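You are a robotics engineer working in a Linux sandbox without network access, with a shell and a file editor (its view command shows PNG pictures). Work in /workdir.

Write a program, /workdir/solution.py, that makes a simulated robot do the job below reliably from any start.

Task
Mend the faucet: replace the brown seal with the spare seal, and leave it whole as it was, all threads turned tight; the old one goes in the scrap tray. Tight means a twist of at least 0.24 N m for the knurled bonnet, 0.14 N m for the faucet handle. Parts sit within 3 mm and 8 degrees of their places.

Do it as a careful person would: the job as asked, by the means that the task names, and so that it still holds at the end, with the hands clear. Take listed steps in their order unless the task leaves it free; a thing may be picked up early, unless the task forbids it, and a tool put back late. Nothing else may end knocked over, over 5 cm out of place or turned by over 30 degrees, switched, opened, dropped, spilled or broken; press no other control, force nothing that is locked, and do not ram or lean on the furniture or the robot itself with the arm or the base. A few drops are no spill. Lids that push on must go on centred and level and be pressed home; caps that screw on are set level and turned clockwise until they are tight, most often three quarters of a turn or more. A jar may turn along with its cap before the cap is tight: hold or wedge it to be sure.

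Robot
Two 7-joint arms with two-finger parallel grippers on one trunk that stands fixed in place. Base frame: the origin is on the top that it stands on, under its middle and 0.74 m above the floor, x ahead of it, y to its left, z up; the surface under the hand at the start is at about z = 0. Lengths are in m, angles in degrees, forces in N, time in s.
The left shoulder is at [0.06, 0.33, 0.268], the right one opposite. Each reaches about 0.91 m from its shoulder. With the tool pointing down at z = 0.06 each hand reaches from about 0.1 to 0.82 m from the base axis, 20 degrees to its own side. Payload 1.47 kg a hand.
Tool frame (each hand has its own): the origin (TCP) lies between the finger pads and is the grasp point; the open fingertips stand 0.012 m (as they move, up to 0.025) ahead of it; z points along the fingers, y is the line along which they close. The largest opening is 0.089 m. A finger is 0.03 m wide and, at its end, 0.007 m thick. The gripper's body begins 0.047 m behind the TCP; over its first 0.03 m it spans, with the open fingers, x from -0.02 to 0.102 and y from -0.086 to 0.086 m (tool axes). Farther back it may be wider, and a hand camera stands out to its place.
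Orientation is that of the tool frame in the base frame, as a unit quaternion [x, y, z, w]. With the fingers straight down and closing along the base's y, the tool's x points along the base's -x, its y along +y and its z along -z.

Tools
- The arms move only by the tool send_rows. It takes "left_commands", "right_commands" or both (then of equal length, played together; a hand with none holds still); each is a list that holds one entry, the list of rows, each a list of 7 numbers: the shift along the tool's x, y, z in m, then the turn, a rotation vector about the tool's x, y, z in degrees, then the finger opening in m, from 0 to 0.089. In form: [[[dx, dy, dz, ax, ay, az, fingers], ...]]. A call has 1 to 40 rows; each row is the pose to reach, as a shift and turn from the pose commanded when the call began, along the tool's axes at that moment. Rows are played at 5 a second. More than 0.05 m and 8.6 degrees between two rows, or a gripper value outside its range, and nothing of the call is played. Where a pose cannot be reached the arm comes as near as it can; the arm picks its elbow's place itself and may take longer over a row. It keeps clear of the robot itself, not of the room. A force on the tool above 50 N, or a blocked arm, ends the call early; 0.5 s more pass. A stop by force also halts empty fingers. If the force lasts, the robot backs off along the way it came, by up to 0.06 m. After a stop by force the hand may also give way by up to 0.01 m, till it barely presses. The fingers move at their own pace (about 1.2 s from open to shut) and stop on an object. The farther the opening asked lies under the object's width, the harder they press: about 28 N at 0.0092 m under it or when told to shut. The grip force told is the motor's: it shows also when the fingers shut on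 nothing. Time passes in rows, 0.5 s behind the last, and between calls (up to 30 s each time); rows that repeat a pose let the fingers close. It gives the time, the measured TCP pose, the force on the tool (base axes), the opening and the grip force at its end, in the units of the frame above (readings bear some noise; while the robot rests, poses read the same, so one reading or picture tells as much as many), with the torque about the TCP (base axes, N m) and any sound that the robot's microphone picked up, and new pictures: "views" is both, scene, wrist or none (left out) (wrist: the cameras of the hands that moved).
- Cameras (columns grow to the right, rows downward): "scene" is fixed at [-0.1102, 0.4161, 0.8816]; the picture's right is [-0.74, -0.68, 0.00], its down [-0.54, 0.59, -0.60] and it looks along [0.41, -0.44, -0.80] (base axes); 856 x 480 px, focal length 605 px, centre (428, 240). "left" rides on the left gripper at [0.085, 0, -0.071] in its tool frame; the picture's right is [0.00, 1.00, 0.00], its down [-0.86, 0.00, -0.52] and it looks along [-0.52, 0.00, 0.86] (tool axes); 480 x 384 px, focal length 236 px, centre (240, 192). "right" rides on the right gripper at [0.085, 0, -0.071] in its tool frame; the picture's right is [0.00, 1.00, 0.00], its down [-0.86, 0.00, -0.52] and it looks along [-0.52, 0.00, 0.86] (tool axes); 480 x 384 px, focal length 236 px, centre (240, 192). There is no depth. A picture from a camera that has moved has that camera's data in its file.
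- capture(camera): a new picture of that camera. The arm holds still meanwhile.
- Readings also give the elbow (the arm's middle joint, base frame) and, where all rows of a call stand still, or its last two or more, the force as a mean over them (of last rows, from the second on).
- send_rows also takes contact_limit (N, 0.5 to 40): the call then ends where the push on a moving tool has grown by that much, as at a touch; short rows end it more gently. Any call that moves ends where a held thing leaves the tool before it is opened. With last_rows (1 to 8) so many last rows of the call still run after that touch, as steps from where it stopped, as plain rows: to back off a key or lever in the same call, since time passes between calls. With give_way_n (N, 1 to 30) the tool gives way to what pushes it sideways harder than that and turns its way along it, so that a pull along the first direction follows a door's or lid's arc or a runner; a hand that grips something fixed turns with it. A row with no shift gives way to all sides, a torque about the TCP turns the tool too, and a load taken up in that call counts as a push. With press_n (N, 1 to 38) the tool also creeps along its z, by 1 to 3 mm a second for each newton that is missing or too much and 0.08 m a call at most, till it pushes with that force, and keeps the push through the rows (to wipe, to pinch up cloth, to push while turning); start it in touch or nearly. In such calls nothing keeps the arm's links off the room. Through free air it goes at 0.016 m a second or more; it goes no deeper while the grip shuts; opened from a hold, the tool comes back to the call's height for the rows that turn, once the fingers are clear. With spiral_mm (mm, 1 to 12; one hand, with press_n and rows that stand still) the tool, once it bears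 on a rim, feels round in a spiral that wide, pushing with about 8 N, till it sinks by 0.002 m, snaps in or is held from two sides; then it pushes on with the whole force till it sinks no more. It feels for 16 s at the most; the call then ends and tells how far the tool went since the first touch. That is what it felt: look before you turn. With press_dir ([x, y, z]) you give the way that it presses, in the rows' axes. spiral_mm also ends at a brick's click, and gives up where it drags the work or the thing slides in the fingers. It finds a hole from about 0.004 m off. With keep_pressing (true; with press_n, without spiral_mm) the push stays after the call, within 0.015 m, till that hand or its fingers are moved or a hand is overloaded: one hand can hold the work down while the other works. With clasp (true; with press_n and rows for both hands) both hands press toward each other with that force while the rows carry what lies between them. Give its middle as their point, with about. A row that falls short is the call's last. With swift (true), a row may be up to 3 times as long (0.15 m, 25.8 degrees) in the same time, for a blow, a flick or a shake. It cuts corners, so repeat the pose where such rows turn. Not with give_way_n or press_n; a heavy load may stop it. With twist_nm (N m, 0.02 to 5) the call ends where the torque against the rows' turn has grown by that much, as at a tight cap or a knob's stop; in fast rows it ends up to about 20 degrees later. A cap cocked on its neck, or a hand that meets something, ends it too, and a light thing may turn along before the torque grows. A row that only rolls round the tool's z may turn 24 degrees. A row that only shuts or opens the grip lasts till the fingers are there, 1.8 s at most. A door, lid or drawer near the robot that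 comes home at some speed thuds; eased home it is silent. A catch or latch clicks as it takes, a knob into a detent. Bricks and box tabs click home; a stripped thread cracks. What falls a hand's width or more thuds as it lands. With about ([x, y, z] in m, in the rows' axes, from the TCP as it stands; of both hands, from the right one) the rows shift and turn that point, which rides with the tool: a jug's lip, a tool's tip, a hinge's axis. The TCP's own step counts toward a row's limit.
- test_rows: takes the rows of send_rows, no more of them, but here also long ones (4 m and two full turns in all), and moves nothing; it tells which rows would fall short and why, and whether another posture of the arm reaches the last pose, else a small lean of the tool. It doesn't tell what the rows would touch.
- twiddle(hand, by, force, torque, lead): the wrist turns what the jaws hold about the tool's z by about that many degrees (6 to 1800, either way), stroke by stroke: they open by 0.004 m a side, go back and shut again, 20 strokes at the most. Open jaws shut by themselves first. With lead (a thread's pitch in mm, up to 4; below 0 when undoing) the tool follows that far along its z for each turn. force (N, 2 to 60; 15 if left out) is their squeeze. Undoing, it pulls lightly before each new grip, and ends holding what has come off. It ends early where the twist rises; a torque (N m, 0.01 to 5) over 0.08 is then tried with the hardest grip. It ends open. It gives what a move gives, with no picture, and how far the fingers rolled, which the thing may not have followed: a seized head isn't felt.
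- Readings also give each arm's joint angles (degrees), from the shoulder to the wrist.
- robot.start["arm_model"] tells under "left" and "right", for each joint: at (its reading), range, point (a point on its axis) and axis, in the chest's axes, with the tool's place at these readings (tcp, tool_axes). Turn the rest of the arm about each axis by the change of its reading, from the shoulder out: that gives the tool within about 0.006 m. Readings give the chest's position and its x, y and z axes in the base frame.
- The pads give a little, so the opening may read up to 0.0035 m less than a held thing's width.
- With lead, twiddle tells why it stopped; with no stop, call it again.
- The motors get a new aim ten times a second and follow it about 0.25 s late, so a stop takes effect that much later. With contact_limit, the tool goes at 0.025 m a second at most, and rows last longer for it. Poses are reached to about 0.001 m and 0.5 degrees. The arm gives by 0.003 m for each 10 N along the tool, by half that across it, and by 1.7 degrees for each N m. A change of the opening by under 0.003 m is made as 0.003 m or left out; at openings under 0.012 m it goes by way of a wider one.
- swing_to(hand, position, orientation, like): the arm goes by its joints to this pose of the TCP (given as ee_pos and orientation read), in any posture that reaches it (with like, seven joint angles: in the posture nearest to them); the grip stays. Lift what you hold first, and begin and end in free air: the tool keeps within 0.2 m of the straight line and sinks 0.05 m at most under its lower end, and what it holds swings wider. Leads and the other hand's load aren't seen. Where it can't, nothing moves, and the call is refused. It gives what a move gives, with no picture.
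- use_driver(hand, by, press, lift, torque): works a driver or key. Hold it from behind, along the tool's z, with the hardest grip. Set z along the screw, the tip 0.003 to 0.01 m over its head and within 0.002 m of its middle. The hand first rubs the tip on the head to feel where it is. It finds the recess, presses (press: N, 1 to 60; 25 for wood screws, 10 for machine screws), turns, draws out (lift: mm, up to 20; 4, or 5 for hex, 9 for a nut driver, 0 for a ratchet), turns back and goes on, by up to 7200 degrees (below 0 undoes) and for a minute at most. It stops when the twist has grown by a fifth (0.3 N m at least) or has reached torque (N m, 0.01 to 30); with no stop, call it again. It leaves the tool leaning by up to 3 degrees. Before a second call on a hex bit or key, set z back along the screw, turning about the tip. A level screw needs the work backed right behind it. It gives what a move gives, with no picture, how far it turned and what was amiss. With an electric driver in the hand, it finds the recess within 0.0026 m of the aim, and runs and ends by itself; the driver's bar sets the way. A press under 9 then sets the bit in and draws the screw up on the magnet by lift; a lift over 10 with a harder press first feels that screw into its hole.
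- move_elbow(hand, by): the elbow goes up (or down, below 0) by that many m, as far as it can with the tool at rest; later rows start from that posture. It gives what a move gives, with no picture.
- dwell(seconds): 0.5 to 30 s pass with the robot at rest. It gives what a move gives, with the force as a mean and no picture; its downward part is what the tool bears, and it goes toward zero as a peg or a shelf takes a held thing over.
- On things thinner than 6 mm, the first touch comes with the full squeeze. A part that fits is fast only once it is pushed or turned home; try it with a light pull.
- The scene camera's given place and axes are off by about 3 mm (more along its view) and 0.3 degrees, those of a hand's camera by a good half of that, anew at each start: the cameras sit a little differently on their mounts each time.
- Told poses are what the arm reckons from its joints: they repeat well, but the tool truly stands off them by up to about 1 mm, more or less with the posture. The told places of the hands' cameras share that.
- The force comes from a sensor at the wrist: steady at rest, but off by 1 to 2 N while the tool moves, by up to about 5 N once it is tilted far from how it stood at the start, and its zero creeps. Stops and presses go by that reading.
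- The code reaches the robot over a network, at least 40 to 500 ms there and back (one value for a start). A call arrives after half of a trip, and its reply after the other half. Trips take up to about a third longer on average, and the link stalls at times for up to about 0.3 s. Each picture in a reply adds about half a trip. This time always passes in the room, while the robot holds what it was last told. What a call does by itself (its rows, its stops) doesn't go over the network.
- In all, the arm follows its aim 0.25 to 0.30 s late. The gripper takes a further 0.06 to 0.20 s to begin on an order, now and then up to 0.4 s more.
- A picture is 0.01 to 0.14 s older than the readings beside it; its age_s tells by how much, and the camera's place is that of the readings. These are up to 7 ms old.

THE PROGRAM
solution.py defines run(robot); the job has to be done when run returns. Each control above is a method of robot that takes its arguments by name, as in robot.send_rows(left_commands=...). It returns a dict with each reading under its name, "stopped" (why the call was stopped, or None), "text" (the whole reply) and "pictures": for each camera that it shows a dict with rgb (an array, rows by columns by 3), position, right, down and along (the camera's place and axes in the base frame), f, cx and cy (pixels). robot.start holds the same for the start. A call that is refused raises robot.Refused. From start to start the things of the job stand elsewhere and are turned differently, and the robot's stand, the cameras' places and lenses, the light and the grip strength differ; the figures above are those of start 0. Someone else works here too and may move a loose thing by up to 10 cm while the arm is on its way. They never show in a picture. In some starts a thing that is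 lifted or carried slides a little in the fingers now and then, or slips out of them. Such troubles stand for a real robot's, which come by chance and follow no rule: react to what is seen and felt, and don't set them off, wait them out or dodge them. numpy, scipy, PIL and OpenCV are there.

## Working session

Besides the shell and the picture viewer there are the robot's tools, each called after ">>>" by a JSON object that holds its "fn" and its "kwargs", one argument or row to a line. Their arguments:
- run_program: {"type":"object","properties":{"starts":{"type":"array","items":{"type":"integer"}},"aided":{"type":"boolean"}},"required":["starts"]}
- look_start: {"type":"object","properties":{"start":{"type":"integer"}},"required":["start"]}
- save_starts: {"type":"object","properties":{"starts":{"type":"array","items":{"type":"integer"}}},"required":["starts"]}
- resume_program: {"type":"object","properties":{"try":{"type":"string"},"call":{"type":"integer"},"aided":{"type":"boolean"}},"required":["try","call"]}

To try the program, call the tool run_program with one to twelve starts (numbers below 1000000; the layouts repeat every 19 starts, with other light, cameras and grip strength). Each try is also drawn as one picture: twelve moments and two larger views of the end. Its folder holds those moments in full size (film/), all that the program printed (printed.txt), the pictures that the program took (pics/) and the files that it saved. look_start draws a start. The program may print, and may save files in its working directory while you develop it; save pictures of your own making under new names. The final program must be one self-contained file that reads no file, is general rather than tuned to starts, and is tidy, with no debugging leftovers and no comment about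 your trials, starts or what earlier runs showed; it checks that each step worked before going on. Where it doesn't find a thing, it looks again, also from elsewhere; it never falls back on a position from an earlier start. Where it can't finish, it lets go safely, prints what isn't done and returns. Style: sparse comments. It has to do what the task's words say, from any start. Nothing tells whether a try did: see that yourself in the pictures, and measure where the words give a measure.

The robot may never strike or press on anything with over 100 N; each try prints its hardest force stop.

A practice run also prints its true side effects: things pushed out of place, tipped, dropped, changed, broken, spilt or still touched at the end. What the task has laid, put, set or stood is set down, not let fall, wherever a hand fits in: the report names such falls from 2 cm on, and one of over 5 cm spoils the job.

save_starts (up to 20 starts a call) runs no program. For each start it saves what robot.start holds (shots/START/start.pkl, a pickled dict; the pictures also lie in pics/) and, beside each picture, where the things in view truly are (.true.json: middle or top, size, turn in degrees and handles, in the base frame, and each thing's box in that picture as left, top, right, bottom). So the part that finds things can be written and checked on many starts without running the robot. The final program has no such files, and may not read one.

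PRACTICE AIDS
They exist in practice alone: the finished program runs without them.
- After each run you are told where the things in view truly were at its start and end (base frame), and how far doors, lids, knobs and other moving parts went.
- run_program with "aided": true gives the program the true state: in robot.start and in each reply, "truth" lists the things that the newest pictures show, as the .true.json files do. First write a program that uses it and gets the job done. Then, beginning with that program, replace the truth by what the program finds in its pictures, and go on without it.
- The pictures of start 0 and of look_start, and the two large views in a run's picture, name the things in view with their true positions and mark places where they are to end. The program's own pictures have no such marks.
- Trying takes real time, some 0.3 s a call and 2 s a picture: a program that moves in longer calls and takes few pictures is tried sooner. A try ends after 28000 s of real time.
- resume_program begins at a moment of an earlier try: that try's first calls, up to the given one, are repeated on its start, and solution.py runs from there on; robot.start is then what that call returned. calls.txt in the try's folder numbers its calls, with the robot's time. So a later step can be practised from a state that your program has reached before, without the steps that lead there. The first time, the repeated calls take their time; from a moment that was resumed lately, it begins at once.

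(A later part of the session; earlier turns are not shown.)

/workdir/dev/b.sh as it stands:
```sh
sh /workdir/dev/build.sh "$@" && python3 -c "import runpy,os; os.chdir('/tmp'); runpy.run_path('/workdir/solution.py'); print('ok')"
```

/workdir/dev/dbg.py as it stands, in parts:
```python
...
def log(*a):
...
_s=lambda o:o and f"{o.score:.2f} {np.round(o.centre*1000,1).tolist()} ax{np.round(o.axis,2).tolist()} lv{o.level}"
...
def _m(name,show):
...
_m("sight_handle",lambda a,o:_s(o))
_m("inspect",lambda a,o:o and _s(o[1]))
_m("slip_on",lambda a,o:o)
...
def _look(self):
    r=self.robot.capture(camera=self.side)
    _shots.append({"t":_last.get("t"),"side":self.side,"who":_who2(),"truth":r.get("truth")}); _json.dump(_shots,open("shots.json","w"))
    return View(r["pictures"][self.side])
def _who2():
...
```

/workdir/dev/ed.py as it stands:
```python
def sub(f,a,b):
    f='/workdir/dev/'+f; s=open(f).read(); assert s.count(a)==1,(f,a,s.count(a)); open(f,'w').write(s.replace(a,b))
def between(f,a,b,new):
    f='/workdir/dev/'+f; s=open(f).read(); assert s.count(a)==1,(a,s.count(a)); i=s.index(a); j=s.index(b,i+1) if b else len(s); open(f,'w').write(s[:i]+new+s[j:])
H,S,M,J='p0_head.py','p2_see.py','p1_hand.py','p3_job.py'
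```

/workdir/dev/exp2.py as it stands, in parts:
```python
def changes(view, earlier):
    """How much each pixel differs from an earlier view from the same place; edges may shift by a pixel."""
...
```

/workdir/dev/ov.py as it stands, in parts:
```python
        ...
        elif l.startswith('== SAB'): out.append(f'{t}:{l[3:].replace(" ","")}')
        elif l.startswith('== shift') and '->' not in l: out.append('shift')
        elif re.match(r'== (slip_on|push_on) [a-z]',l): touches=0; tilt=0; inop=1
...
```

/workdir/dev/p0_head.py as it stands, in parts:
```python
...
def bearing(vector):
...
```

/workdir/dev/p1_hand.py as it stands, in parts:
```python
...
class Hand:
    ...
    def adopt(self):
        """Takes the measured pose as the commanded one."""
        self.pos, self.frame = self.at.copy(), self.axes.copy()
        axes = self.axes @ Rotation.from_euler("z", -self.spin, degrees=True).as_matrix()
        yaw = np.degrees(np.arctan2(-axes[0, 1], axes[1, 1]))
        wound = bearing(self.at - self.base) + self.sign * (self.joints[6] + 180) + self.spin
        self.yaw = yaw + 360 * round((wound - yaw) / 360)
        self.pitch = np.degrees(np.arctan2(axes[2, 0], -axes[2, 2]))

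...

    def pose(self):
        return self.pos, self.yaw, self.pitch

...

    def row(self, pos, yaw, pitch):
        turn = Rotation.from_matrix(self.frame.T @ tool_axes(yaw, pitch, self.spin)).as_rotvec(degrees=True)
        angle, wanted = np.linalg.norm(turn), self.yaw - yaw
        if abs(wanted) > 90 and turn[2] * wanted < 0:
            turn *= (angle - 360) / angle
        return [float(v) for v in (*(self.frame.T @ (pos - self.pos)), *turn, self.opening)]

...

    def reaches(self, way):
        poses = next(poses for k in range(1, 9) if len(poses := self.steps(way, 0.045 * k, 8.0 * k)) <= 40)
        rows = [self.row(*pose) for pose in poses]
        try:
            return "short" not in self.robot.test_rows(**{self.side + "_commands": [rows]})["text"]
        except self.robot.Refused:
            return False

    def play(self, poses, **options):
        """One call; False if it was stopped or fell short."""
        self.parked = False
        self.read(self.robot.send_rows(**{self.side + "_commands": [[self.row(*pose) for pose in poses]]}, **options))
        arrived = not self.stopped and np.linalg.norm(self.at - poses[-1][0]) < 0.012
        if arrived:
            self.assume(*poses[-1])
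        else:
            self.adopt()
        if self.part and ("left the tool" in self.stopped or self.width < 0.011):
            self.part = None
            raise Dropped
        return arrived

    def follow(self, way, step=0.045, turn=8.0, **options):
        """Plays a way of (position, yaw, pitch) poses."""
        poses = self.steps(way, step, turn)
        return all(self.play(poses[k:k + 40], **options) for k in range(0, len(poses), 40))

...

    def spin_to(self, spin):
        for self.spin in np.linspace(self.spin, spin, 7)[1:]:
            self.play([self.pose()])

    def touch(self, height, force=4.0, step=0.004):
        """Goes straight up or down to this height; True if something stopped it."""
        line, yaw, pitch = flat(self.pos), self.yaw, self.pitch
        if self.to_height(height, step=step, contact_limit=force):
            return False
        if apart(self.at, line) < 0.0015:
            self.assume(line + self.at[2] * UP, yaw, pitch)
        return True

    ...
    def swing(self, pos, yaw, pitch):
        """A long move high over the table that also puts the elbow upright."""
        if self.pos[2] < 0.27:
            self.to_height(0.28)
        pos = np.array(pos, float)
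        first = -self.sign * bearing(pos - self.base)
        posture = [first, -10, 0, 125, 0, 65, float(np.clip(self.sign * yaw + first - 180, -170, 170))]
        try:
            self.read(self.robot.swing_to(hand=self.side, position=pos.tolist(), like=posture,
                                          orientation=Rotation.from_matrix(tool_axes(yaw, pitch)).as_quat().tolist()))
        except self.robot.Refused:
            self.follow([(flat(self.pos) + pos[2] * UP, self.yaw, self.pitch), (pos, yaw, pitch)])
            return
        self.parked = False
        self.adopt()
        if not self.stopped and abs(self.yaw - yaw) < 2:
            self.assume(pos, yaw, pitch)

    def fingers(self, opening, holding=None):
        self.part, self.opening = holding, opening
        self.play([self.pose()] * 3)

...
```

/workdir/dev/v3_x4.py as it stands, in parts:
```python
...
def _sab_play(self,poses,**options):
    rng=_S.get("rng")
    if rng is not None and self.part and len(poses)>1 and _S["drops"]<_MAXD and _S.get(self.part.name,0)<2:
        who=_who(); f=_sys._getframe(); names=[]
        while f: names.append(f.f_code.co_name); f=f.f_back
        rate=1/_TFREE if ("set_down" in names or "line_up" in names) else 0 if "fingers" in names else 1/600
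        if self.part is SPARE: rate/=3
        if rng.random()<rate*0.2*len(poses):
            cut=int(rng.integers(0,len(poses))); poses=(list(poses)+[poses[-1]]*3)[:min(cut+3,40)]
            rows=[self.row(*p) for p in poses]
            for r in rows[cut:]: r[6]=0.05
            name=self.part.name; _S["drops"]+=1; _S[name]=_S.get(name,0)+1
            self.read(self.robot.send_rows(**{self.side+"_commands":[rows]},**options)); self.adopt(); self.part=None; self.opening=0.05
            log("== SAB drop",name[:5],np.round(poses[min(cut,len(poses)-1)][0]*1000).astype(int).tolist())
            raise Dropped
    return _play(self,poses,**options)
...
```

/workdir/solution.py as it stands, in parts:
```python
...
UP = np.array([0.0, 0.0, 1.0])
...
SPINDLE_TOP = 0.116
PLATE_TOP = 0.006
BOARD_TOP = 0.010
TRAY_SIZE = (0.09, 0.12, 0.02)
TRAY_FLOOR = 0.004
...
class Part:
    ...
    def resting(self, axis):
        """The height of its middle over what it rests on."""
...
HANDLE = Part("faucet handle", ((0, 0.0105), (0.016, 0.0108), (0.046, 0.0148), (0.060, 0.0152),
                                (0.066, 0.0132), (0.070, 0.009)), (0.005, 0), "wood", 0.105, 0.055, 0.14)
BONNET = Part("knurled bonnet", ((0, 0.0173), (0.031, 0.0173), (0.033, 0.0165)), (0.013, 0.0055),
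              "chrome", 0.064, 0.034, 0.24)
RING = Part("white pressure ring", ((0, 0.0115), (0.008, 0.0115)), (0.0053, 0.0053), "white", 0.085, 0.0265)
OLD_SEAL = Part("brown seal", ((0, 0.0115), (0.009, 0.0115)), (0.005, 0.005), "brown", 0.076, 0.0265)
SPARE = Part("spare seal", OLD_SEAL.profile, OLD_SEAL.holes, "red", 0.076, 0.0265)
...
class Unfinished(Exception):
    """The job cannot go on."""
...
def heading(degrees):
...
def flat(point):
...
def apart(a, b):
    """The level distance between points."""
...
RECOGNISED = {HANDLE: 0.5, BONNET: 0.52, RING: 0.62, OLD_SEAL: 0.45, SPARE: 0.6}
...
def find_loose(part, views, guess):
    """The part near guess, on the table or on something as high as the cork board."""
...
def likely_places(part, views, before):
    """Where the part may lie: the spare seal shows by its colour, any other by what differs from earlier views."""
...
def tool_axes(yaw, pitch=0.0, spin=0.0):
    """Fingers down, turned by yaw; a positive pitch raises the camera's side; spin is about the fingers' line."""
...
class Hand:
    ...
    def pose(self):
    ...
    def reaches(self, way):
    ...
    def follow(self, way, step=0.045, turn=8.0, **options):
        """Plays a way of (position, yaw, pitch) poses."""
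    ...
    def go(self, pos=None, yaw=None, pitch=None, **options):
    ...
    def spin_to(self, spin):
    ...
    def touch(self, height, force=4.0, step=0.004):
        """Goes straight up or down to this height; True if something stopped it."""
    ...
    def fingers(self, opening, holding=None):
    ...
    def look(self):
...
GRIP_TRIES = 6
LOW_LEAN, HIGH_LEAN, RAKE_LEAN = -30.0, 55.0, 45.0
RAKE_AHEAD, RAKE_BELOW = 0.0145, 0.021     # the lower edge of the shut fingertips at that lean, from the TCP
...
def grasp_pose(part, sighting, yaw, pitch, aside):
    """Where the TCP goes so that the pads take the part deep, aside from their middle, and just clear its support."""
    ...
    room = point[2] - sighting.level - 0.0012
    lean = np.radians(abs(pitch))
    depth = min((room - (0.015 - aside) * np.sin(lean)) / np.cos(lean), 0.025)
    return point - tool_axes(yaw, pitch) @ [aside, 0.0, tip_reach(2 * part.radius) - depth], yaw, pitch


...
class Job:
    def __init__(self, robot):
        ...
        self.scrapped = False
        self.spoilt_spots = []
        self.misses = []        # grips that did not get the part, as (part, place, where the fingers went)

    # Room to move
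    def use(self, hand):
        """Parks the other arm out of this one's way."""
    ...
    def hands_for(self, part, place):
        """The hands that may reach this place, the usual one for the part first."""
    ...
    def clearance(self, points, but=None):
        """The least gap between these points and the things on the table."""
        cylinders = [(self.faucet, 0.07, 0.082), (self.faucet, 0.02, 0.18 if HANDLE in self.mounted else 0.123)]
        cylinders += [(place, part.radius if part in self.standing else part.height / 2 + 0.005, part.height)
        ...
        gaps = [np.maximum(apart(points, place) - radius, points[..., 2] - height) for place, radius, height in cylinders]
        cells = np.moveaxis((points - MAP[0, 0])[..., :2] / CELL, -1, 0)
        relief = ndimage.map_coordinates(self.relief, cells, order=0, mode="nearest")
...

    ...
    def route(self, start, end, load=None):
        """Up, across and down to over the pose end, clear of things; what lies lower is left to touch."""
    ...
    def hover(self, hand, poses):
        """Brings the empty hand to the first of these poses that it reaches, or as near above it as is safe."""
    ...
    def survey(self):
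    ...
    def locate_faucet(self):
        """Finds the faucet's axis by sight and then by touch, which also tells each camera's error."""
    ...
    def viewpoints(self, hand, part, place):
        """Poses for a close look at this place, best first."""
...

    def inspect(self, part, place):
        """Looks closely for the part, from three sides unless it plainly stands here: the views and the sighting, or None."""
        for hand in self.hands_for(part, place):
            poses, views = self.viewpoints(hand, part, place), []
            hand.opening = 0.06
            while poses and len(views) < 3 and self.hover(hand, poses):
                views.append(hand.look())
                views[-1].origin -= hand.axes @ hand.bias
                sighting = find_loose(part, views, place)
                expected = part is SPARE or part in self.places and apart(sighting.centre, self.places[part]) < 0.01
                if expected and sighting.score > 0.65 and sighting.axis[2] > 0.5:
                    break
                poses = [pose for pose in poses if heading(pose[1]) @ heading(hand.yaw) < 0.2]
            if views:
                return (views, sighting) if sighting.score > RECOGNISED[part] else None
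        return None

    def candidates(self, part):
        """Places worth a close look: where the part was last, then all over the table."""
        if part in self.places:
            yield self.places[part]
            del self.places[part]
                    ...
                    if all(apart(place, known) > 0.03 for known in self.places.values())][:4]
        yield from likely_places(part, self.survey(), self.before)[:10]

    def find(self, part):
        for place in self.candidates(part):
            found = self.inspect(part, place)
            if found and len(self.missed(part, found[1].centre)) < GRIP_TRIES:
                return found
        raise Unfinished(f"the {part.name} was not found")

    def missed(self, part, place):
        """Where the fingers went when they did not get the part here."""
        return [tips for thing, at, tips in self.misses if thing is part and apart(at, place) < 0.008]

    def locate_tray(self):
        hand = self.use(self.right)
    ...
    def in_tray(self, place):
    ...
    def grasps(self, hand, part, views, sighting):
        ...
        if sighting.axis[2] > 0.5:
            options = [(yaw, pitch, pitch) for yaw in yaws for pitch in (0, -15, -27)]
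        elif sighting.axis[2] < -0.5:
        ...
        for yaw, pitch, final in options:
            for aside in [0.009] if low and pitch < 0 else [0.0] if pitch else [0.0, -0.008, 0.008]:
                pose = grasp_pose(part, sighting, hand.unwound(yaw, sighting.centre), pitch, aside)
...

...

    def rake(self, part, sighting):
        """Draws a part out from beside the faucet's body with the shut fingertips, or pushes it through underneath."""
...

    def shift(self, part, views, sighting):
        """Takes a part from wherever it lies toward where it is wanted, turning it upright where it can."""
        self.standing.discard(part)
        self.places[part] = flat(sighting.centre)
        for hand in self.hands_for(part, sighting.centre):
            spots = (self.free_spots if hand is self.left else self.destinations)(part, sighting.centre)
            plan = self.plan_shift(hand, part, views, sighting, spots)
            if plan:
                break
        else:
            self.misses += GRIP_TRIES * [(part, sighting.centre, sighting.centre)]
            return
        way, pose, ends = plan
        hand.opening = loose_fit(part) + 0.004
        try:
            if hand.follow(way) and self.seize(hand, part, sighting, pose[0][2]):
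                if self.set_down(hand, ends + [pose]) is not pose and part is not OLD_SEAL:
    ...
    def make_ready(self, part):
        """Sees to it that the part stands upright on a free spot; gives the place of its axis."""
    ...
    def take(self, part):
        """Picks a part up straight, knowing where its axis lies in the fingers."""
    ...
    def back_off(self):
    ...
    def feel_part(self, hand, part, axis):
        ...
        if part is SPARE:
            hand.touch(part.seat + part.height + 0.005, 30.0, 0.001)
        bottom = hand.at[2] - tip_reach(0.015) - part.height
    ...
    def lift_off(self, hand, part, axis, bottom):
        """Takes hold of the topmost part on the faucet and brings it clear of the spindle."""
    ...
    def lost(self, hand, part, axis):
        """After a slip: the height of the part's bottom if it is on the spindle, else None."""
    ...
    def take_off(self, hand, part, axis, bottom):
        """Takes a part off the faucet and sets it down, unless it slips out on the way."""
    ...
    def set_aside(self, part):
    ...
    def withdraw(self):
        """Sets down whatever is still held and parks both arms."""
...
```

View /workdir/pics/a.png

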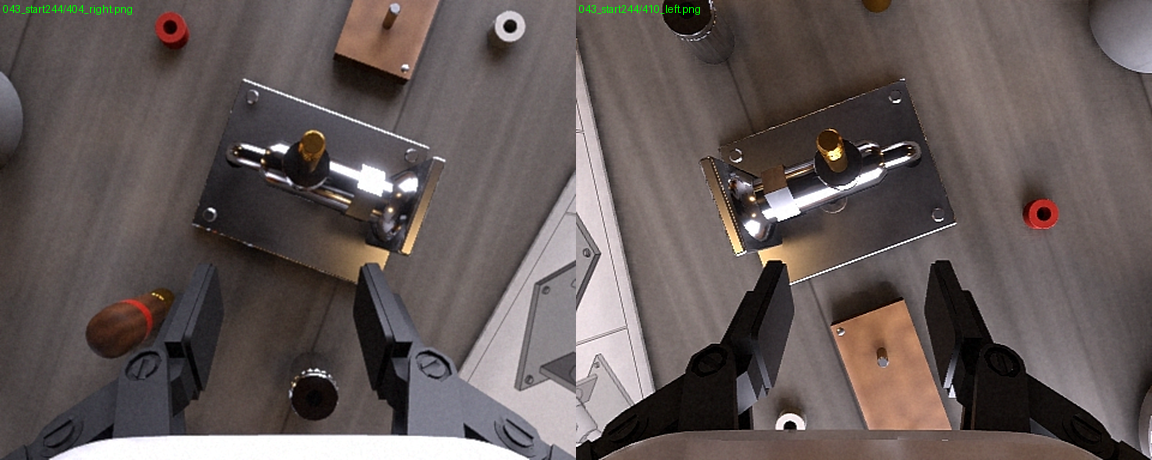

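```bash
cd /workdir && cat > /tmp/e4.py <<'EOF'
import sys; sys.path.insert(0,'/workdir/dev')
from ed import *
between(J,"    def rake(self,","    def shift(self,",'''    def lean_in(self, hand):
        """Holds the shut fingers slanting toward the faucet's side, one above the other; False if out of reach."""
        self.use(hand).fingers(0.0)
        for yaw in hand.sign * np.array([90.0, 80.0, 70.0]):
            way = [(self.faucet + [0.0, hand.sign * aside, 0.03], yaw, RAKE_LEAN) for aside in (0.09, 0.065, 0.025)]
            if self.hover(hand, way[:1]) and hand.reaches(way[1:]):
                hand.spin_to(90 * hand.sign)
                return True
        return False

    def rake(self, hand, part, top, strokes):
        """Reaches in under the faucet's body, presses on a part this high and draws it out.

        Each stroke is a place relative to the faucet. With no height, the strokes push along the plate instead.
        """
        if not self.lean_in(hand):
            return
        high, inward = hand.pose(), tool_axes(hand.yaw)[:, 0]
        for ahead, aside in strokes:
            inner = self.faucet + [np.clip(ahead, -0.06, 0.032), hand.sign * aside, PLATE_TOP + top + 0.0025]
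            inner += RAKE_BELOW * UP - RAKE_AHEAD * inward
            outer = inner - inward * (0.05 - aside)
            if not hand.go(outer, *high[1:], step=0.005, contact_limit=5.0):
                continue
            if not hand.go(inner, step=0.004, contact_limit=5.0):
                hand.go(hand.at - 0.001 * inward)
            caught = top and hand.touch(inner[2] - 0.007, 4.0, 0.002)
            if caught:
                hand.go(hand.at - 0.001 * UP)
            hand.go(flat(outer) + hand.pos[2] * UP, step=0.004, contact_limit=20.0)
            if caught:
                self.places[part] = flat(outer + RAKE_AHEAD * inward) + 0.004 * inward
                break
        hand.follow([high], step=0.02)
        hand.spin_to(0)

    def sweep(self, part, aheads=(-0.024, 0.004, 0.032)):
        """Brings out a flat part that lies under the faucet's body: one hand pushes it through to the other."""
        self.rake(self.right, part, 0.0, product(aheads, [-0.005]))
        self.rake(self.left, part, part.height, product(aheads, [0.015]))

''')
sub(J,'''        self.places[part] = flat(sighting.centre)
        for hand in self.hands_for(part, sighting.centre):
            spots''','''        self.places[part] = flat(sighting.centre)
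        ahead, aside = (sighting.centre - self.faucet)[:2]
        tries = len(self.missed(part, sighting.centre))
        if -0.06 < ahead < 0.062 and abs(aside) < 0.036 and (tries < 2 or tries % 2):
            self.misses.append((part, sighting.centre, self.faucet))
            if abs(aside) < 0.008:
                self.sweep(part, [ahead])
            else:
                self.rake(self.left if aside > 0 else self.right, part, 2 * part.resting(sighting.axis),
                          [(ahead, abs(aside) + 0.004)])
            return
        for hand in self.hands_for(part, sighting.centre):
            spots''')
sub(J,'''        yield from likely_places(part, self.survey(), self.before)[:10]
''','''        if part.height < 0.01:
            self.sweep(part)
            if part in self.places:
                yield self.places[part]
                del self.places[part]
        yield from likely_places(part, self.survey(), self.before)[:10]
''')
between(J,"        cylinders = [(self.faucet, 0.07","        cells = np",'''        cylinders = [(self.faucet, 0.02, 0.18) if HANDLE in self.mounted else (self.faucet, 0.008, 0.12),
                     (self.faucet, 0.02, 0.1) if BONNET in self.mounted else (self.faucet, 0.015, 0.094)]
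        cylinders += [(place, part.radius if part in self.standing else part.height / 2 + 0.005, part.height)
                      for part, place in self.places.items() if part is not but]
        gaps = [np.maximum(apart(points, place) - radius, points[..., 2] - height) for place, radius, height in cylinders]
        ahead, aside, up = np.moveaxis(points - self.faucet, -1, 0)
        gaps += [np.max([near - ahead, ahead - far, abs(aside) - width / 2, up - top], 0)
                 for near, far, width, top in FAUCET_BLOCKS]
''')
sub(H,"TRAY_SIZE =","FAUCET_BLOCKS = ((-0.06, -0.03, 0.014, 0.05),      # spout, body and flange: from x, to x, width, top\n                 (-0.03, 0.05, 0.032, 0.06), (0.05, 0.068, 0.056, 0.076))\nTRAY_SIZE =")
sub(J,"for yaw in yaws for pitch in (0, -15, -27)]","for yaw in yaws for pitch in (0, -15, -27, 25)]")
sub(J,"for aside in [0.009] if low and pitch < 0 else [0.0] if pitch else [0.0, -0.008, 0.008]:","for aside in [-0.009 * np.sign(pitch) * low] if pitch else [0.0, -0.008, 0.008]:")
sub(J,"depth = min((room - (0.015 - aside) * np.sin(lean))","depth = min((room - (0.015 - abs(aside)) * np.sin(lean))")
between(J,"    def inspect(self","    def candidates(",'''    def inspect(self, part, place):
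        """Looks closely for the part, from three sides unless it plainly stands here: the views and the sighting."""
        for hand in self.hands_for(part, place):
            views, yaws, sighting = [], [], None
            hand.opening = 0.06
            while len(views) < 3 and self.hover(hand, [pose for pose in self.viewpoints(hand, part, place)
                                                       if all(heading(pose[1]) @ heading(yaw) < 0.2 for yaw in yaws)]):
                yaws.append(hand.yaw)
                views.append(hand.look())
                views[-1].origin -= hand.axes @ hand.bias
                sighting = find_loose(part, views, place)
                expected = part is SPARE or part in self.places and apart(sighting.centre, self.places[part]) < 0.01
                if expected and sighting.score > 0.65 and sighting.axis[2] > 0.5:
                    break
                if sighting.score > 0.85 * RECOGNISED[part] and apart(sighting.centre, place) > 0.015:
                    place = (place + 2 * sighting.centre) / 3
            if views:
                return views, sighting
        return [], None

''')
between(J,"    def find(self, part):","    def missed(",'''    def find(self, part):
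        """Views of the part and its sighting; a second search takes a poorer likeness too, for the grip to judge."""
        for doubt in (self.doubts.get(part, 1.0), 0.75):
            self.doubts[part] = doubt
            for place in self.candidates(part):
                views, sighting = self.inspect(part, place)
                if (views and sighting.score > doubt * RECOGNISED[part]
                        and len(self.missed(part, sighting.centre)) < GRIP_TRIES):
                    return views, sighting
        raise Unfinished(f"the {part.name} was not found")

''')
sub(J,"        self.spoilt_spots = []\n","        self.spoilt_spots = []\n        self.doubts = {}        # the share of its usual likeness with which a part counts as seen\n")
sub(J,"hand.touch(part.seat + part.height + 0.005, 30.0, 0.001)","hand.touch(part.seat + part.height + 0.014, 30.0, 0.001)")
sub('dbg.py','_m("inspect",lambda a,o:o and _s(o[1]))','_m("inspect",lambda a,o:(o[1] and (_s(o[1]) if o[1].score>a[0].doubts.get(a[1],1)*RECOGNISED[a[1]] else None)))\n_m("rake",lambda a,o:(a[1].side,a[3],a[2] in a[0].places and np.round((a[0].places[a[2]]-a[0].faucet)*1000)))')
sub('ov.py',"        elif l.startswith('== shift')","        elif l.startswith('== rake ->'): out.append(f\"{t}:{'push' if ', 0.0,' in l else 'rake'}{l[13].upper()}\")\n        elif l.startswith('== shift')")
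EOF
python3 /tmp/e4.py; cat > dev/x8.py <<'EOF'

# drops parts over the faucet and has them fetched again
def run(robot):
    rng=np.random.default_rng(int(np.asarray(robot.start["pictures"]["left"]["rgb"]).sum()))
    job=Job(robot); job.locate_faucet(); job.make_ready(SPARE)
    for p in (HANDLE,BONNET,RING): job.set_aside(p)
    hand=job.left
    def drop(part):
        r=rng.uniform(.004,.045); at=job.faucet+r*heading(rng.uniform(0,360))+UP*(SPINDLE_TOP+part.hang+.008)
        hand.follow(job.route(hand.pose(),(at,0,0),part)); hand.fingers(.05)
        log("== SAB drop",part.name[:5],np.round((at-job.faucet)*1000).astype(int).tolist()[:2])
    order=[OLD_SEAL,RING,BONNET,SPARE,RING,HANDLE,BONNET]
    gone=set()
    for part in order:
        if part in gone: continue
        try:
            if part is OLD_SEAL:
                job.locate_tray(); job.lift_off(job.use(hand),part,job.faucet,part.seat); job.mounted.remove(part)
            else: job.take(part)
            drop(part); b=job.lost(hand,part,job.faucet)
            if b is not None:
                job.mounted.append(part); job.take_off(hand,part,job.faucet,b)
            if part is OLD_SEAL:
                for _ in range(12):
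                    v,s=job.find(part); job.places[part]=flat(s.centre)
                    if job.in_tray(s.centre): break
                    job.shift(part,v,s)
                else: raise Unfinished("not scrapped")
            else: job.make_ready(part)
            log("== SAB ok")
        except Dropped: log("== SAB dropped"); job.back_off()
        except Unfinished as e: log("== SAB FAILED",e); gone.add(part); job.back_off()
    job.withdraw()
EOF
sh dev/b.sh dev/dbg.py dev/x8.py; grep -n "def hover" -A12 solution.py
```

```text
ok
631:    def hover(self, hand, poses):
632-        """Brings the empty hand to the first of these poses that it reaches, or as near above it as is safe."""
633-        for fresh in (abs(self.use(hand).joints[2]) > 35, True):
634-            if fresh:
635-                hand.swing((0.28, 0.1 * hand.sign, 0.3), 0, 0)
636-            for pose in poses:
637-                way = self.route(hand.pose(), pose)
638-                if hand.reaches(way) and hand.follow(way):
639-                    return True
640-        return False
641-
642-    def free_spots(self, part, near):
643-        """Bare places for the part where the left hand can later take it from two sides, best first."""
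```

>>> {"fn": "run_program", "kwargs": {
  "starts": [320,321,322,325,326,328],
  "aided": true
}}

```text
start 320: the program crashed; ended at 1314 s after 746 calls; force stops 0; side effects: none; picture: runs/044_start320/film.png
truly, at the start (base frame, m): spare seal middle [0.3, 0.315, 0.015], turned -34.0 degrees; knurled bonnet middle [0.27, 0.045, 0.08], turned -90.0 degrees; faucet handle middle [0.27, 0.045, 0.14], turned -90.0 degrees; scrap top [0.29, -0.255, 0.004], turned -90.0 degrees; faucet leaflet middle [0.542, -0.022, 0.133], turned -99.0 degrees; scrap tray middle [0.29, -0.255, 0.01], turned -90.0 degrees
truly, at the end (base frame, m): spare seal middle [0.192, 0.149, 0.005], turned -42.0 degrees; white pressure ring middle [0.275, 0.006, 0.017], turned 42.0 degrees; knurled bonnet middle [0.379, 0.198, 0.017], turned 1.0 degrees; faucet handle middle [0.271, -0.073, 0.035], turned -88.0 degrees; faucet leaflet middle [0.542, -0.022, 0.133], turned -99.0 degrees; scrap tray middle [0.29, -0.255, 0.01], turned -90.0 degrees
Traceback (most recent call last):
  File "solution.py", line 1339, in run
    else: job.make_ready(part)
          ~~~~~~~~~~~~~~^^^^^^
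  File "solution.py", line 973, in make_ready
    views, sighting = self.find(part)
                      ~~~~~~~~~^^^^^^
  File "solution.py", line 768, in find
    for place in self.candidates(part):
                 ~~~~~~~~~~~~~~~^^^^^^
  File "solution.py", line 758, in candidates
    self.sweep(part)
    ~~~~~~~~~~^^^^^^
  File "solution.py", line 934, in sweep
    self.rake(self.left, part, part.height, product(aheads, [0.015]))
    ~~~~~~~~~^^^^^^^^^^^^^^^^^^^^^^^^^^^^^^^^^^^^^^^^^^^^^^^^^^^^^^^^
  File "solution.py", line 1283, in _w
    try: out=fn(*a,**k)
             ~~^^^^^^^^
  File "solution.py", line 917, in rake
    if not hand.go(outer, *high[1:], step=0.005, contact_limit=5.0):
           ~~~~~~~^^^^^^^^^^^^^^^^^^^^^^^^^^^^^^^^^^^^^^^^^^^^^^^^^
  File "solution.py", line 446, in go
    return self.follow([pose], **options)
           ~~~~~~~~~~~^^^^^^^^^^^^^^^^^^^
  File "solution.py", line 441, in follow
    return all(self.play(poses[k:k + 40], **options) for k in range(0, len(poses), 40))
  File "solution.py", line 441, in <genexpr>
    return all(self.play(poses[k:k + 40], **options) for k in range(0, len(poses), 40))
               ~~~~~~~~~^^^^^^^^^^^^^^^^^^^^^^^^^^^^
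  File "solution.py", line 427, in play
    self.read(self.robot.send_rows(**{self.side + "_commands": [[self.row(*pose) for pose in poses]]}, **options))
              ~~~~~~~~~~~~~~~~~~~~^^^^^^^^^^^^^^^^^^^^^^^^^^^^^^^^^^^^^^^^^^^^^^^^^^^^^^^^^^^^^^^^^^^^^^^^^^^^^^^
Refused: row 1 steps farther than a row can; nothing moved

start 321: the program crashed; ended at 1031 s after 596 calls; force stops 0; side effects: bt seal on the floor; picture: runs/044_start321/film.png
truly, at the start (base frame, m): spare seal middle [0.22, 0.217, 0.005], turned 44.0 degrees; knurled bonnet middle [0.27, 0.095, 0.08], turned -90.0 degrees; faucet handle middle [0.27, 0.095, 0.14], turned -90.0 degrees; scrap top [0.29, -0.205, 0.004], turned -90.0 degrees; faucet leaflet middle [0.571, 0.0, 0.133], turned -94.0 degrees; scrap tray middle [0.29, -0.205, 0.01], turned -90.0 degrees
truly, at the end (base frame, m): white pressure ring middle [0.426, 0.191, 0.004], turned -52.0 degrees; knurled bonnet middle [0.402, -0.004, 0.017], turned 13.0 degrees; faucet handle middle [0.275, -0.018, 0.035], turned -89.0 degrees; brown seal middle [0.285, -0.204, 0.009], turned 158.0 degrees; scrap top [0.29, -0.205, 0.004], turned -90.0 degrees; scrap tray middle [0.29, -0.205, 0.01], turned -90.0 degrees; faucet leaflet middle [0.571, 0.0, 0.133], turned -94.0 degrees
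Traceback (most recent call last):
  File "solution.py", line 1339, in run
    else: job.make_ready(part)
          ~~~~~~~~~~~~~~^^^^^^
  File "solution.py", line 973, in make_ready
    views, sighting = self.find(part)
                      ~~~~~~~~~^^^^^^
  File "solution.py", line 768, in find
    for place in self.candidates(part):
                 ~~~~~~~~~~~~~~~^^^^^^
  File "solution.py", line 758, in candidates
    self.sweep(part)
    ~~~~~~~~~~^^^^^^
  File "solution.py", line 933, in sweep
    self.rake(self.right, part, 0.0, product(aheads, [-0.005]))
    ~~~~~~~~~^^^^^^^^^^^^^^^^^^^^^^^^^^^^^^^^^^^^^^^^^^^^^^^^^^
  File "solution.py", line 1283, in _w
    try: out=fn(*a,**k)
             ~~^^^^^^^^
  File "solution.py", line 917, in rake
    if not hand.go(outer, *high[1:], step=0.005, contact_limit=5.0):
           ~~~~~~~^^^^^^^^^^^^^^^^^^^^^^^^^^^^^^^^^^^^^^^^^^^^^^^^^
  File "solution.py", line 446, in go
    return self.follow([pose], **options)
           ~~~~~~~~~~~^^^^^^^^^^^^^^^^^^^
  File "solution.py", line 441, in follow
    return all(self.play(poses[k:k + 40], **options) for k in range(0, len(poses), 40))
  File "solution.py", line 441, in <genexpr>
    return all(self.play(poses[k:k + 40], **options) for k in range(0, len(poses), 40))
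               ~~~~~~~~~^^^^^^^^^^^^^^^^^^^^^^^^^^^^
  File "solution.py", line 427, in play
    self.read(self.robot.send_rows(**{self.side + "_commands": [[self.row(*pose) for pose in poses]]}, **options))
              ~~~~~~~~~~~~~~~~~~~~^^^^^^^^^^^^^^^^^^^^^^^^^^^^^^^^^^^^^^^^^^^^^^^^^^^^^^^^^^^^^^^^^^^^^^^^^^^^^^^
Refused: row 1 steps farther than a row can; nothing moved

start 322: the program ran to its end; ended at 2763 s after 2555 calls; force stops 0; side effects: none; picture: runs/044_start322/film.png
truly, at the start (base frame, m): knurled bonnet middle [0.27, -0.105, 0.08], turned -90.0 degrees; faucet handle middle [0.27, -0.105, 0.14], turned -90.0 degrees; scrap top [0.29, -0.405, 0.004], turned -90.0 degrees; faucet leaflet middle [0.55, 0.028, 0.133], turned -77.0 degrees; scrap tray middle [0.29, -0.405, 0.01], turned -90.0 degrees
truly, at the end (base frame, m): white pressure ring middle [0.378, 0.048, 0.004], turned -68.0 degrees; knurled bonnet middle [0.377, 0.122, 0.017], turned -135.0 degrees; faucet handle middle [0.113, -0.261, 0.014], turned -113.0 degrees; brown seal middle [0.29, -0.398, 0.015], turned 180.0 degrees; scrap top [0.29, -0.405, 0.004], turned -90.0 degrees; tin beaker middle [0.38, 0.75, 0.058], turned -90.0 degrees; scrap tray middle [0.29, -0.405, 0.01], turned -90.0 degrees

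start 325: the program ran to its end; ended at 5600 s after 4529 calls; force stops 0; side effects: none; picture: runs/044_start325/film.png
truly, at the start (base frame, m): spare seal middle [0.401, 0.34, 0.005], turned -166.0 degrees; knurled bonnet middle [0.17, 0.045, 0.08], turned -90.0 degrees; faucet handle middle [0.17, 0.045, 0.14], turned -90.0 degrees; faucet leaflet middle [0.501, 0.091, 0.133], turned -96.0 degrees
truly, at the end (base frame, m):

start 326: the program crashed; ended at 567 s after 277 calls; force stops 0; side effects: bt worn was dropped, not set down; picture: runs/044_start326/film.png
truly, at the start (base frame, m): spare seal middle [0.314, 0.136, 0.005], turned -137.0 degrees; knurled bonnet middle [0.22, 0.045, 0.08], turned -90.0 degrees; faucet handle middle [0.22, 0.045, 0.14], turned -90.0 degrees; scrap top [0.24, -0.255, 0.004], turned -90.0 degrees; faucet leaflet middle [0.528, -0.016, 0.133], turned -83.0 degrees
truly, at the end (base frame, m): spare seal middle [0.219, -0.078, 0.005], turned -46.0 degrees; white pressure ring middle [0.221, -0.144, 0.004], turned -90.0 degrees; knurled bonnet middle [0.281, -0.103, 0.017], turned 90.0 degrees; faucet handle middle [0.36, 0.047, 0.035], turned -90.0 degrees; brown seal middle [0.196, 0.019, 0.011], turned -90.0 degrees; scrap top [0.24, -0.255, 0.004], turned -90.0 degrees; scrap tray middle [0.24, -0.255, 0.01], turned -90.0 degrees; faucet leaflet middle [0.528, -0.016, 0.133], turned -83.0 degrees
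Traceback (most recent call last):
  File "solution.py", line 1337, in run
    job.shift(part,v,s)
    ~~~~~~~~~^^^^^^^^^^
  File "solution.py", line 1283, in _w
    try: out=fn(*a,**k)
             ~~^^^^^^^^
  File "solution.py", line 947, in shift
    self.rake(self.left if aside > 0 else self.right, part, 2 * part.resting(sighting.axis),
    ~~~~~~~~~^^^^^^^^^^^^^^^^^^^^^^^^^^^^^^^^^^^^^^^^^^^^^^^^^^^^^^^^^^^^^^^^^^^^^^^^^^^^^^^
  File "solution.py", line 1283, in _w
    try: out=fn(*a,**k)
             ~~^^^^^^^^
  File "solution.py", line 928, in rake
    hand.follow([high], step=0.02)
    ~~~~~~~~~~~^^^^^^^^^^^^^^^^^^^
  File "solution.py", line 441, in follow
    return all(self.play(poses[k:k + 40], **options) for k in range(0, len(poses), 40))
  File "solution.py", line 441, in <genexpr>
    return all(self.play(poses[k:k + 40], **options) for k in range(0, len(poses), 40))
               ~~~~~~~~~^^^^^^^^^^^^^^^^^^^^^^^^^^^^
  File "solution.py", line 427, in play
    self.read(self.robot.send_rows(**{self.side + "_commands": [[self.row(*pose) for pose in poses]]}, **options))
              ~~~~~~~~~~~~~~~~~~~~^^^^^^^^^^^^^^^^^^^^^^^^^^^^^^^^^^^^^^^^^^^^^^^^^^^^^^^^^^^^^^^^^^^^^^^^^^^^^^^
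Refused: row 1 steps farther than a row can; nothing moved

start 328: the program ran to its end; ended at 5075 s after 3760 calls; force stops 1, the hardest at 50 N; side effects: bt worn was dropped, not set down; picture: runs/044_start328/film.png
truly, at the start (base frame, m): spare seal middle [0.337, 0.159, 0.005], turned 84.0 degrees; knurled bonnet middle [0.22, -0.055, 0.08], turned -90.0 degrees; faucet handle middle [0.22, -0.055, 0.14], turned -90.0 degrees; scrap top [0.24, -0.355, 0.004], turned -90.0 degrees; faucet leaflet middle [0.556, -0.017, 0.133], turned -90.0 degrees; scrap tray middle [0.24, -0.355, 0.01], turned -90.0 degrees
truly, at the end (base frame, m): spare seal middle [0.354, -0.15, 0.005], turned -14.0 degrees; knurled bonnet middle [0.305, 0.195, 0.017], turned -108.0 degrees; faucet handle middle [0.329, 0.223, 0.035], turned 136.0 degrees; scrap top [0.24, -0.355, 0.004], turned -90.0 degrees; scrap tray middle [0.24, -0.355, 0.01], turned -90.0 degrees
```

```bash
cd /workdir && for r in 320 321 326; do tail -7 runs/044_start$r/log.txt | cut -c1-250; done; python3 dev/ov.py runs/044_* | cut -c1-1500
```

```text
1307.7 l spin_to<lean_in<rake [270.7, 135.2, 109.7] y79 w0.0 F[-0.2, -0.3, -0.6] t0.05 
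1308.6 l spin_to<lean_in<rake [271.1, 135.0, 109.6] y68 w0.0 F[-0.3, -0.2, -0.7] t0.07 
1309.6 l spin_to<lean_in<rake [270.7, 135.0, 109.1] y55 w0.0 F[-0.2, -0.2, -0.3] t0.05 
1311.0 l spin_to<lean_in<rake [270.7, 134.9, 109.3] y50 w0.0 F[-0.1, 0.0, -0.5] t0.05 SHORT , approached as far as the arm can: row 1 (row 1: the arm would meet t[26.3, -31.5, -6.9, 174.9, 68.0, 41.5, -175.0]
1311.9 l spin_to<lean_in<rake [270.8, 134.9, 109.4] y50 w0.0 F[-0.1, -0.1, -0.6] t0.04 SHORT , approached as far as the arm can: row 1 (row 1: the arm would meet t[26.2, -31.5, -6.8, 174.9, 68.1, 41.6, -175.0]
1312.8 l spin_to<lean_in<rake [270.8, 134.9, 109.4] y50 w0.0 F[-0.1, -0.2, -0.5] t0.04 SHORT , approached as far as the arm can: row 1 (row 1: the arm would meet t[26.2, -31.5, -6.8, 174.9, 68.1, 41.6, -175.0]
1313.8 l rake<sweep<candidates [270.8, 134.9, 109.4] y50 w0.0 F[0.0, -0.1, -0.6] t0.03 SHORT , approached as far as the arm can: row 1 (row 1: the arm would meet t[26.2, -31.5, -6.8, 174.9, 68.1, 41.6, -175.0]
1025.7 r spin_to<lean_in<rake [269.9, 4.4, 110.2] y-79 w0.0 F[-0.2, -0.4, -0.5] t-0.04 
1026.6 r spin_to<lean_in<rake [270.0, 5.3, 110.3] y-68 w0.0 F[-0.2, -0.4, -0.5] t-0.03 
1027.4 r spin_to<lean_in<rake [270.1, 5.4, 110.2] y-55 w0.0 F[-0.1, -0.4, -0.2] t-0.02 
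1028.8 r spin_to<lean_in<rake [270.0, 5.1, 110.2] y-45 w0.0 F[-0.3, -0.3, 0.2] t-0.03 SHORT , approached as far as the arm can: row 1 (row 1: the arm would meet t[-24.0, -41.0, 72.9, 160.4, 108.3, 62.2, -175.1]
1029.6 r spin_to<lean_in<rake [269.8, 5.1, 110.2] y-45 w0.0 F[-0.2, -0.3, 0.0] t-0.04 SHORT , approached as far as the arm can: row 1 (row 1: the arm would meet t[-23.9, -40.9, 72.9, 160.4, 108.3, 62.1, -175.1]
1030.4 r spin_to<lean_in<rake [269.9, 5.1, 110.3] y-45 w0.0 F[-0.3, -0.3, -0.2] t-0.05 SHORT , approached as far as the arm can: row 1 (row 1: the arm would meet t[-23.9, -40.9, 72.9, 160.4, 108.3, 62.1, -175.1]
1031.2 r rake<sweep<candidates [269.9, 5.1, 110.3] y-45 w0.0 F[-0.4, -0.2, 0.1] t-0.05 SHORT , approached as far as the arm can: row 1 (row 1: the arm would meet t[-23.9, -40.9, 72.9, 160.4, 108.3, 62.1, -175.1]
559.0 r spin_to<lean_in<rake [220.3, -44.8, 110.2] y-79 w0.0 F[0.1, 0.6, 0.3] t0.01 
560.1 r spin_to<lean_in<rake [220.2, -44.9, 110.0] y-68 w0.0 F[-0.3, 0.7, -0.1] t-0.02 
561.3 r spin_to<lean_in<rake [220.4, -44.6, 110.2] y-55 w0.0 F[-0.2, 0.8, 0.2] t-0.02 
563.0 r spin_to<lean_in<rake [220.2, -45.6, 109.9] y-48 w0.0 F[-0.2, 1.0, 0.1] t-0.02 SHORT , approached as far as the arm can: row 1 (row 1: the arm would meet t[25.2, -31.5, 29.8, 173.1, 102.4, 38.6, -175.7]
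564.1 r spin_to<lean_in<rake [220.2, -45.5, 109.9] y-48 w0.0 F[-0.2, 0.9, 0.1] t-0.02 SHORT , approached as far as the arm can: row 1 (row 1: the arm would meet t[25.3, -31.5, 29.7, 173.1, 102.4, 38.6, -175.7]
565.3 r spin_to<lean_in<rake [220.2, -45.6, 109.9] y-48 w0.0 F[-0.4, 0.9, 0.3] t-0.04 SHORT , approached as far as the arm can: row 1 (row 1: the arm would meet t[25.3, -31.5, 29.7, 173.1, 102.4, 38.6, -175.7]
566.4 r rake<shift [219.6, -44.7, 110.0] y-48 w0.0 F[-0.2, 0.4, 0.1] t-0.02 SHORT , approached as far as the arm can: row 1 (row 1: the arm would meet t[25.4, -31.5, 29.9, 173.1, 102.6, 38.5, -175.7]
start320 1313 shift 92:F25@fingers<grip<seize shift 411:SABdropbrown[12,9] fNone survey 475:no-bro0.32 494:bro0.71@240,89,4/up shift 535:bro0.72@292,-252,4/up 535:SABok 573:SABdropwhite[-38,15] fNone survey 637:no-whi0.25 shift 703:SABok 727:SABdropknurl[-2,-44] fNone survey 802:knu0.76@270,0,16/up shift 833:SABok 858:SABdropspare[9,11] fNone survey shift 924:F24@fingers<grip<seize shift 959:SABok 984:SABdropwhite[24,-21] fNone survey 1048:no-whi0.27 1070:whi0.62@276,6,12/lie shift 1098:whi0.64@276,6,12/lie shift 1130:no-whi0.62 survey 1183:no-whi0.25 1203:no-whi0.61 1223:no-whi0.32 1265:no-whi0.21 1295:pushR 1311:SHORT@spin_to<lean_in<rake 1311:SHORT@spin_to<lean_in<rake 1312:SHORT@spin_to<lean_in<rake 1313:SHORT@rake<sweep<candidates 
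start321 1031 shift 371:SABdropbrown[22,3] fNone survey 418:SHORT@to_height<swing<hover 428:no-bro0.29 451:bro0.75@317,-114,4/up shift 495:bro0.72@286,-202,4/up 495:SABok 531:SABdropwhite[39,14] fNone survey 595:no-whi0.25 616:whi0.92@310,224,14/up shift 626:F30@fingers<grip<seize 654:whi0.91@301,215,14/up shift shift shift 742:SABok 764:SABdropknurl[-12,9] fNone survey 831:no-knu0.16 859:knu0.67@151,200,17/lie shift 920:knu0.61@401,0,17/lie shift 954:SABok 977:SABdropspare[-4,-14] fNone survey 1028:SHORT@spin_to<lean_in<rake 1029:SHORT@spin_to<lean_in<rake 1030:SHORT@spin_to<lean_in<rake 1031:SHORT@rake<sweep<candidates 
start322 2762 shift 428:SABdropbrown[27,-32] fNone survey 510:no-bro0.14 535:bro0.70@414,-329,12/lie shift 595:bro0.78@291,-398,12/lie 595:SABok 632:SABdropwhite[1,25] fNone survey 706:no-whi0.09 721:whi0.96@274,-28,4/up shift 754:SABok 778:SABdropknurl[4,-6] f23.1 819:SABok 843:SABdropspare[25,-35] fNone survey 912:spa0.91@447,-203,12/lie shift 956:spa0.89@200,83,12/lie shift 1008:SABok 1033:SABdropwhite[12,24] fNone survey 1100:no-whi0.08 1115:whi0.77@198,48,12/lie shift 1172:whi0.75@379,91,12/lie shift 1214:SABok 1230:SABdropfauce[23,11] fNone survey 1304:no-fau0.16 1320:no-fau0.16 1358:no-fau0.47 1382:no-fau0.21 survey 1441:no-fau0.31 1470:no-fau0.17 1483:no-fau0.21 1506:no-fau0.14 1530:no-fau0.14 shift survey 1674:no-fau0.17 1690:no-fau0.17 1753:no-fau0.22 survey 1813:no-fau0.31 1842:no-fau0.16 1856:no-fau0.20 1879:no-fau0.14 1904:no-fau0.14 ...
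start325 5600 shift 383:SABdropbrown[-15,33] fNone survey 453:no-bro0.11 466:bro0.46@185,111,4/up shift 477:SLIP 505:no-bro0.40 survey 562:no-bro0.11 584:bro0.55@122,116,12/lie shift 626:SABok 669:no-whi0.16 survey 722:no-whi0.14 743:whi0.92@358,206,4/up shift 808:SABdropwhite[22,26] fNone survey 867:no-whi0.13 888:whi0.94@226,130,4/up shift 921:SABok 948:SABdropknurl[19,0] fNone survey 1012:no-knu0.12 1038:no-knu0.19 1058:no-knu0.36 1079:no-knu0.22 survey 1139:no-knu0.29 1164:no-knu0.12 1187:no-knu0.42 1214:no-knu0.27 1234:SHORT@to_height<swing<hover 1239:no-knu0.39 1257:no-knu0.21 1277:no-knu0.29 1307:no-knu0.21 1340:no-knu0.19 1362:no-knu0.33 survey 1419:no-knu0.12 1444:no-knu0.21 1465:no-knu0.29 1496:no-knu0.21 survey 1555:no-knu0.29 1580:no-knu0.12 1603:knu0.42@194,-73,26/inv shift 1643:knu0.42@194,-74,26/inv shift 1683:knu0.42@194,-76,26/inv shift 1724:knu0.42@196,-78,26/inv ...
start326 566 shift 446:SABdropbrown[-24,-26] fNone survey 524:no-bro0.20 549:bro0.58@200,20,4/up shift 563:SHORT@spin_to<lean_in<rake 564:SHORT@spin_to<lean_in<rake 565:SHORT@spin_to<lean_in<rake 566:SHORT@rake<shift 
start328 5075 shift 387:SABdropbrown[18,-9] fNone survey 450:no-bro0.14 466:no-bro0.14 486:bro0.46@188,-63,12/lie shift 515:rakeR 544:no-bro0.43 survey 596:no-bro0.14 612:no-bro0.14 632:bro0.45@189,-64,12/lie shift 661:rakeR 689:no-bro0.44 survey 742:no-bro0.13 758:no-bro0.13 778:no-bro0.44 800:no-bro0.25 830:pushR 885:rakeL survey 932:no-bro0.39 958:no-bro0.14 982:no-bro0.37 1007:no-bro0.35 1028:no-bro0.34 1044:no-bro0.34 1064:bro0.48@190,-61,22/lie shift 1107:bro0.47@171,-55,22/lie shift 1138:pushR 1174:rakeL 1202:no-bro0.44 survey 1258:no-bro0.15 1274:no-bro0.15 1294:bro0.46@169,-55,22/lie shift 1317:SHORT@rake<sweep<shift 1323:pushR 1358:rakeL 1385:bro0.47@169,-56,12/lie shift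 1412:bro0.47@169,-56,12/lie shift 1435:SHORT@rake<sweep<shift 1441:pushR 1475:rakeL 1505:bro0.45@166,-57,12/lie shift 1513:FORCESTOP@to_height<touch<seize 1537:bro0.47@169,-57,12/lie shift 1560:SHORT@rake<sweep<shift 1566:pushR ...
```

```bash
cd /workdir && cat > /tmp/e5.py <<'EOF'
import sys; sys.path.insert(0,'/workdir/dev')
from ed import *
between(M,'        axes = self.axes @ Rotation.from_euler("z", -self.spin',"    def pose(self)",'''        yaw = bearing(-self.axes[:, 2]) if self.spin else bearing(self.axes[:, 1]) - 90
        lean = tool_axes(yaw).T @ self.axes
        self.pitch = np.degrees(np.arctan2(lean[0, 2], lean[2, 2]))
        self.spin = self.spin and np.degrees(np.arctan2(lean[1, 0], lean[1, 1]))
        wound = bearing(self.at - self.base) + self.sign * (self.joints[6] + 180) + self.spin
        self.yaw = yaw + 360 * round((wound - yaw) / 360)

    def assume(self, pos, yaw, pitch, spin):
        self.pos, self.frame = np.array(pos, float), tool_axes(yaw, pitch, spin)
        self.yaw, self.pitch, self.spin = yaw, pitch, spin

''')
between(M,"    def row(self","    def reaches(",'''    def row(self, pos, yaw, pitch, spin):
        turn = Rotation.from_matrix(self.frame.T @ tool_axes(yaw, pitch, spin)).as_rotvec(degrees=True)
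        angle, wanted = np.linalg.norm(turn), self.yaw - yaw + spin - self.spin
        if abs(wanted) > 90 and turn[2] * wanted < 0:
            turn *= (angle - 360) / angle
        return [float(v) for v in (*(self.frame.T @ (pos - self.pos)), *turn, self.opening)]

    def steps(self, way, step, turn):
        poses = [np.r_[self.pos, self.yaw, self.pitch, self.spin]]
        for pose in way:
            last = poses[-1]
            change = np.r_[pose[0], pose[1:], last[5]][:6] - last
            angle = np.hypot(change[3], change[4]) + abs(change[5]) + 0.3
            count = int(np.ceil(max(np.linalg.norm(change[:3]) / step, angle / turn)))
            poses += [last + change * (k / count) for k in range(1, count + 1)]
        return [(pose[:3], *pose[3:]) for pose in poses[1:]]

''')
sub(M,'''        arrived = not self.stopped and np.linalg.norm(self.at - poses[-1][0]) < 0.012
        if arrived:
            self.assume(*poses[-1])
        else:
            self.adopt()''','''        off = Rotation.from_matrix(self.axes.T @ tool_axes(*poses[-1][1:])).magnitude()
        arrived = not self.stopped and np.linalg.norm(self.at - poses[-1][0]) < 0.012 and off < np.radians(6)
        if arrived:
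            self.assume(*poses[-1])
        else:
            self.spin = self.spin or poses[-1][3]
            self.adopt()''')
sub(M,'"""Plays a way of (position, yaw, pitch) poses."""','"""Plays a way of (position, yaw, pitch) poses, with the spin as a fourth where it changes."""')
between(M,"    def spin_to(","    def touch(self,","")
sub(M,"self.assume(line + self.at[2] * UP, yaw, pitch)","self.assume(line + self.at[2] * UP, *angles)")
sub(M,"line, yaw, pitch = flat(self.pos), self.yaw, self.pitch","line, angles = flat(self.pos), (self.yaw, self.pitch, self.spin)")
sub(M,"            self.assume(pos, yaw, pitch)\n","            self.assume(pos, yaw, pitch, 0.0)\n")
sub(M,"self.play([self.pose()] * 3)","self.play([(*self.pose(), self.spin)] * 3)")
between(J,"    def lean_in(","    def rake(",'''    def lean_in(self, hand):
        """Holds the shut fingers slanting toward the faucet's side, one above the other; False if out of reach."""
        self.use(hand).fingers(0.0)
        hand.swing((0.28, 0.1 * hand.sign, 0.3), 0, 0)
        for spin, yaw in hand.sign * np.array(list(product((90.0, -90.0), (90.0, 80.0, 70.0)))):
            start, *stroke = [(self.faucet + [ahead, hand.sign * aside, 0.03], yaw, RAKE_LEAN) for ahead, aside
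                              in ((0.0, 0.09), (-0.024, 0.065), (-0.024, 0.025), (0.032, 0.065), (0.032, 0.025))]
            way = self.route(hand.pose(), start)
            way.append((*way[-1], spin))
            if hand.reaches(way + stroke):
                return hand.follow(way)
        return False

''')
sub(J,'''        hand.follow([high], step=0.02)
        hand.spin_to(0)
''','''        hand.follow([high, (*high, 0.0)], step=0.02)
''')
EOF
python3 /tmp/e5.py; python3 - <<'EOF'
import re
for r in (322,325,328,320):
    print(r)
    L={}
    for l in open(f'/workdir/runs/044_start{r}/log.txt'):
        for m in re.finditer(r'\| (\w+) \[(.*?)\] y(\S+) t(\d+)',l): L[m[1]]=(m[2],m[3],m[4],l.split()[0])
        if 'SAB FAILED' in l or 'SAB drop' in l: print(' ',l.strip()[7:60], {k:v for k,v in L.items() if k in l or k[:4]=='fauc' and 'handle' in l} if 'FAILED' in l else '')
EOF
```

```text
322
  drop brown [27, -32] 
  drop white [1, 25] 
  drop knurl [4, -6] 
  drop spare [25, -35] 
  drop white [12, 24] 
  drop fauce [23, 11] 
  FAILED the faucet handle was not found {'fauce': ('113, -261, 14', '-113', '87', '1250.1')}
  drop knurl [25, 13] 
325
  drop brown [-15, 33] 
  drop white [22, 26] 
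  drop knurl [19, 0] 
  FAILED the knurled bonnet was not found {'knurl': ('214, 40, 84', '84', '151', '948.5')}
  drop spare [27, -31] 
  drop white [27, -8] 
  drop fauce [-16, -42] 
328
  drop brown [18, -9] 
  drop white [0, 17] 
  drop knurl [24, 1] 
  drop spare [8, -3] 
  drop white [1, -19] 
  drop fauce [7, 3] 
  drop knurl [4, 9] 
  FAILED the knurled bonnet was not found {'knurl': ('305, 195, 17', '-108', '90', '3940.0')}
320
  drop brown [12, 9] 
  drop white [-38, 15] 
  drop knurl [-2, -44] 
  drop spare [9, 11] 
  drop white [24, -21] 
```

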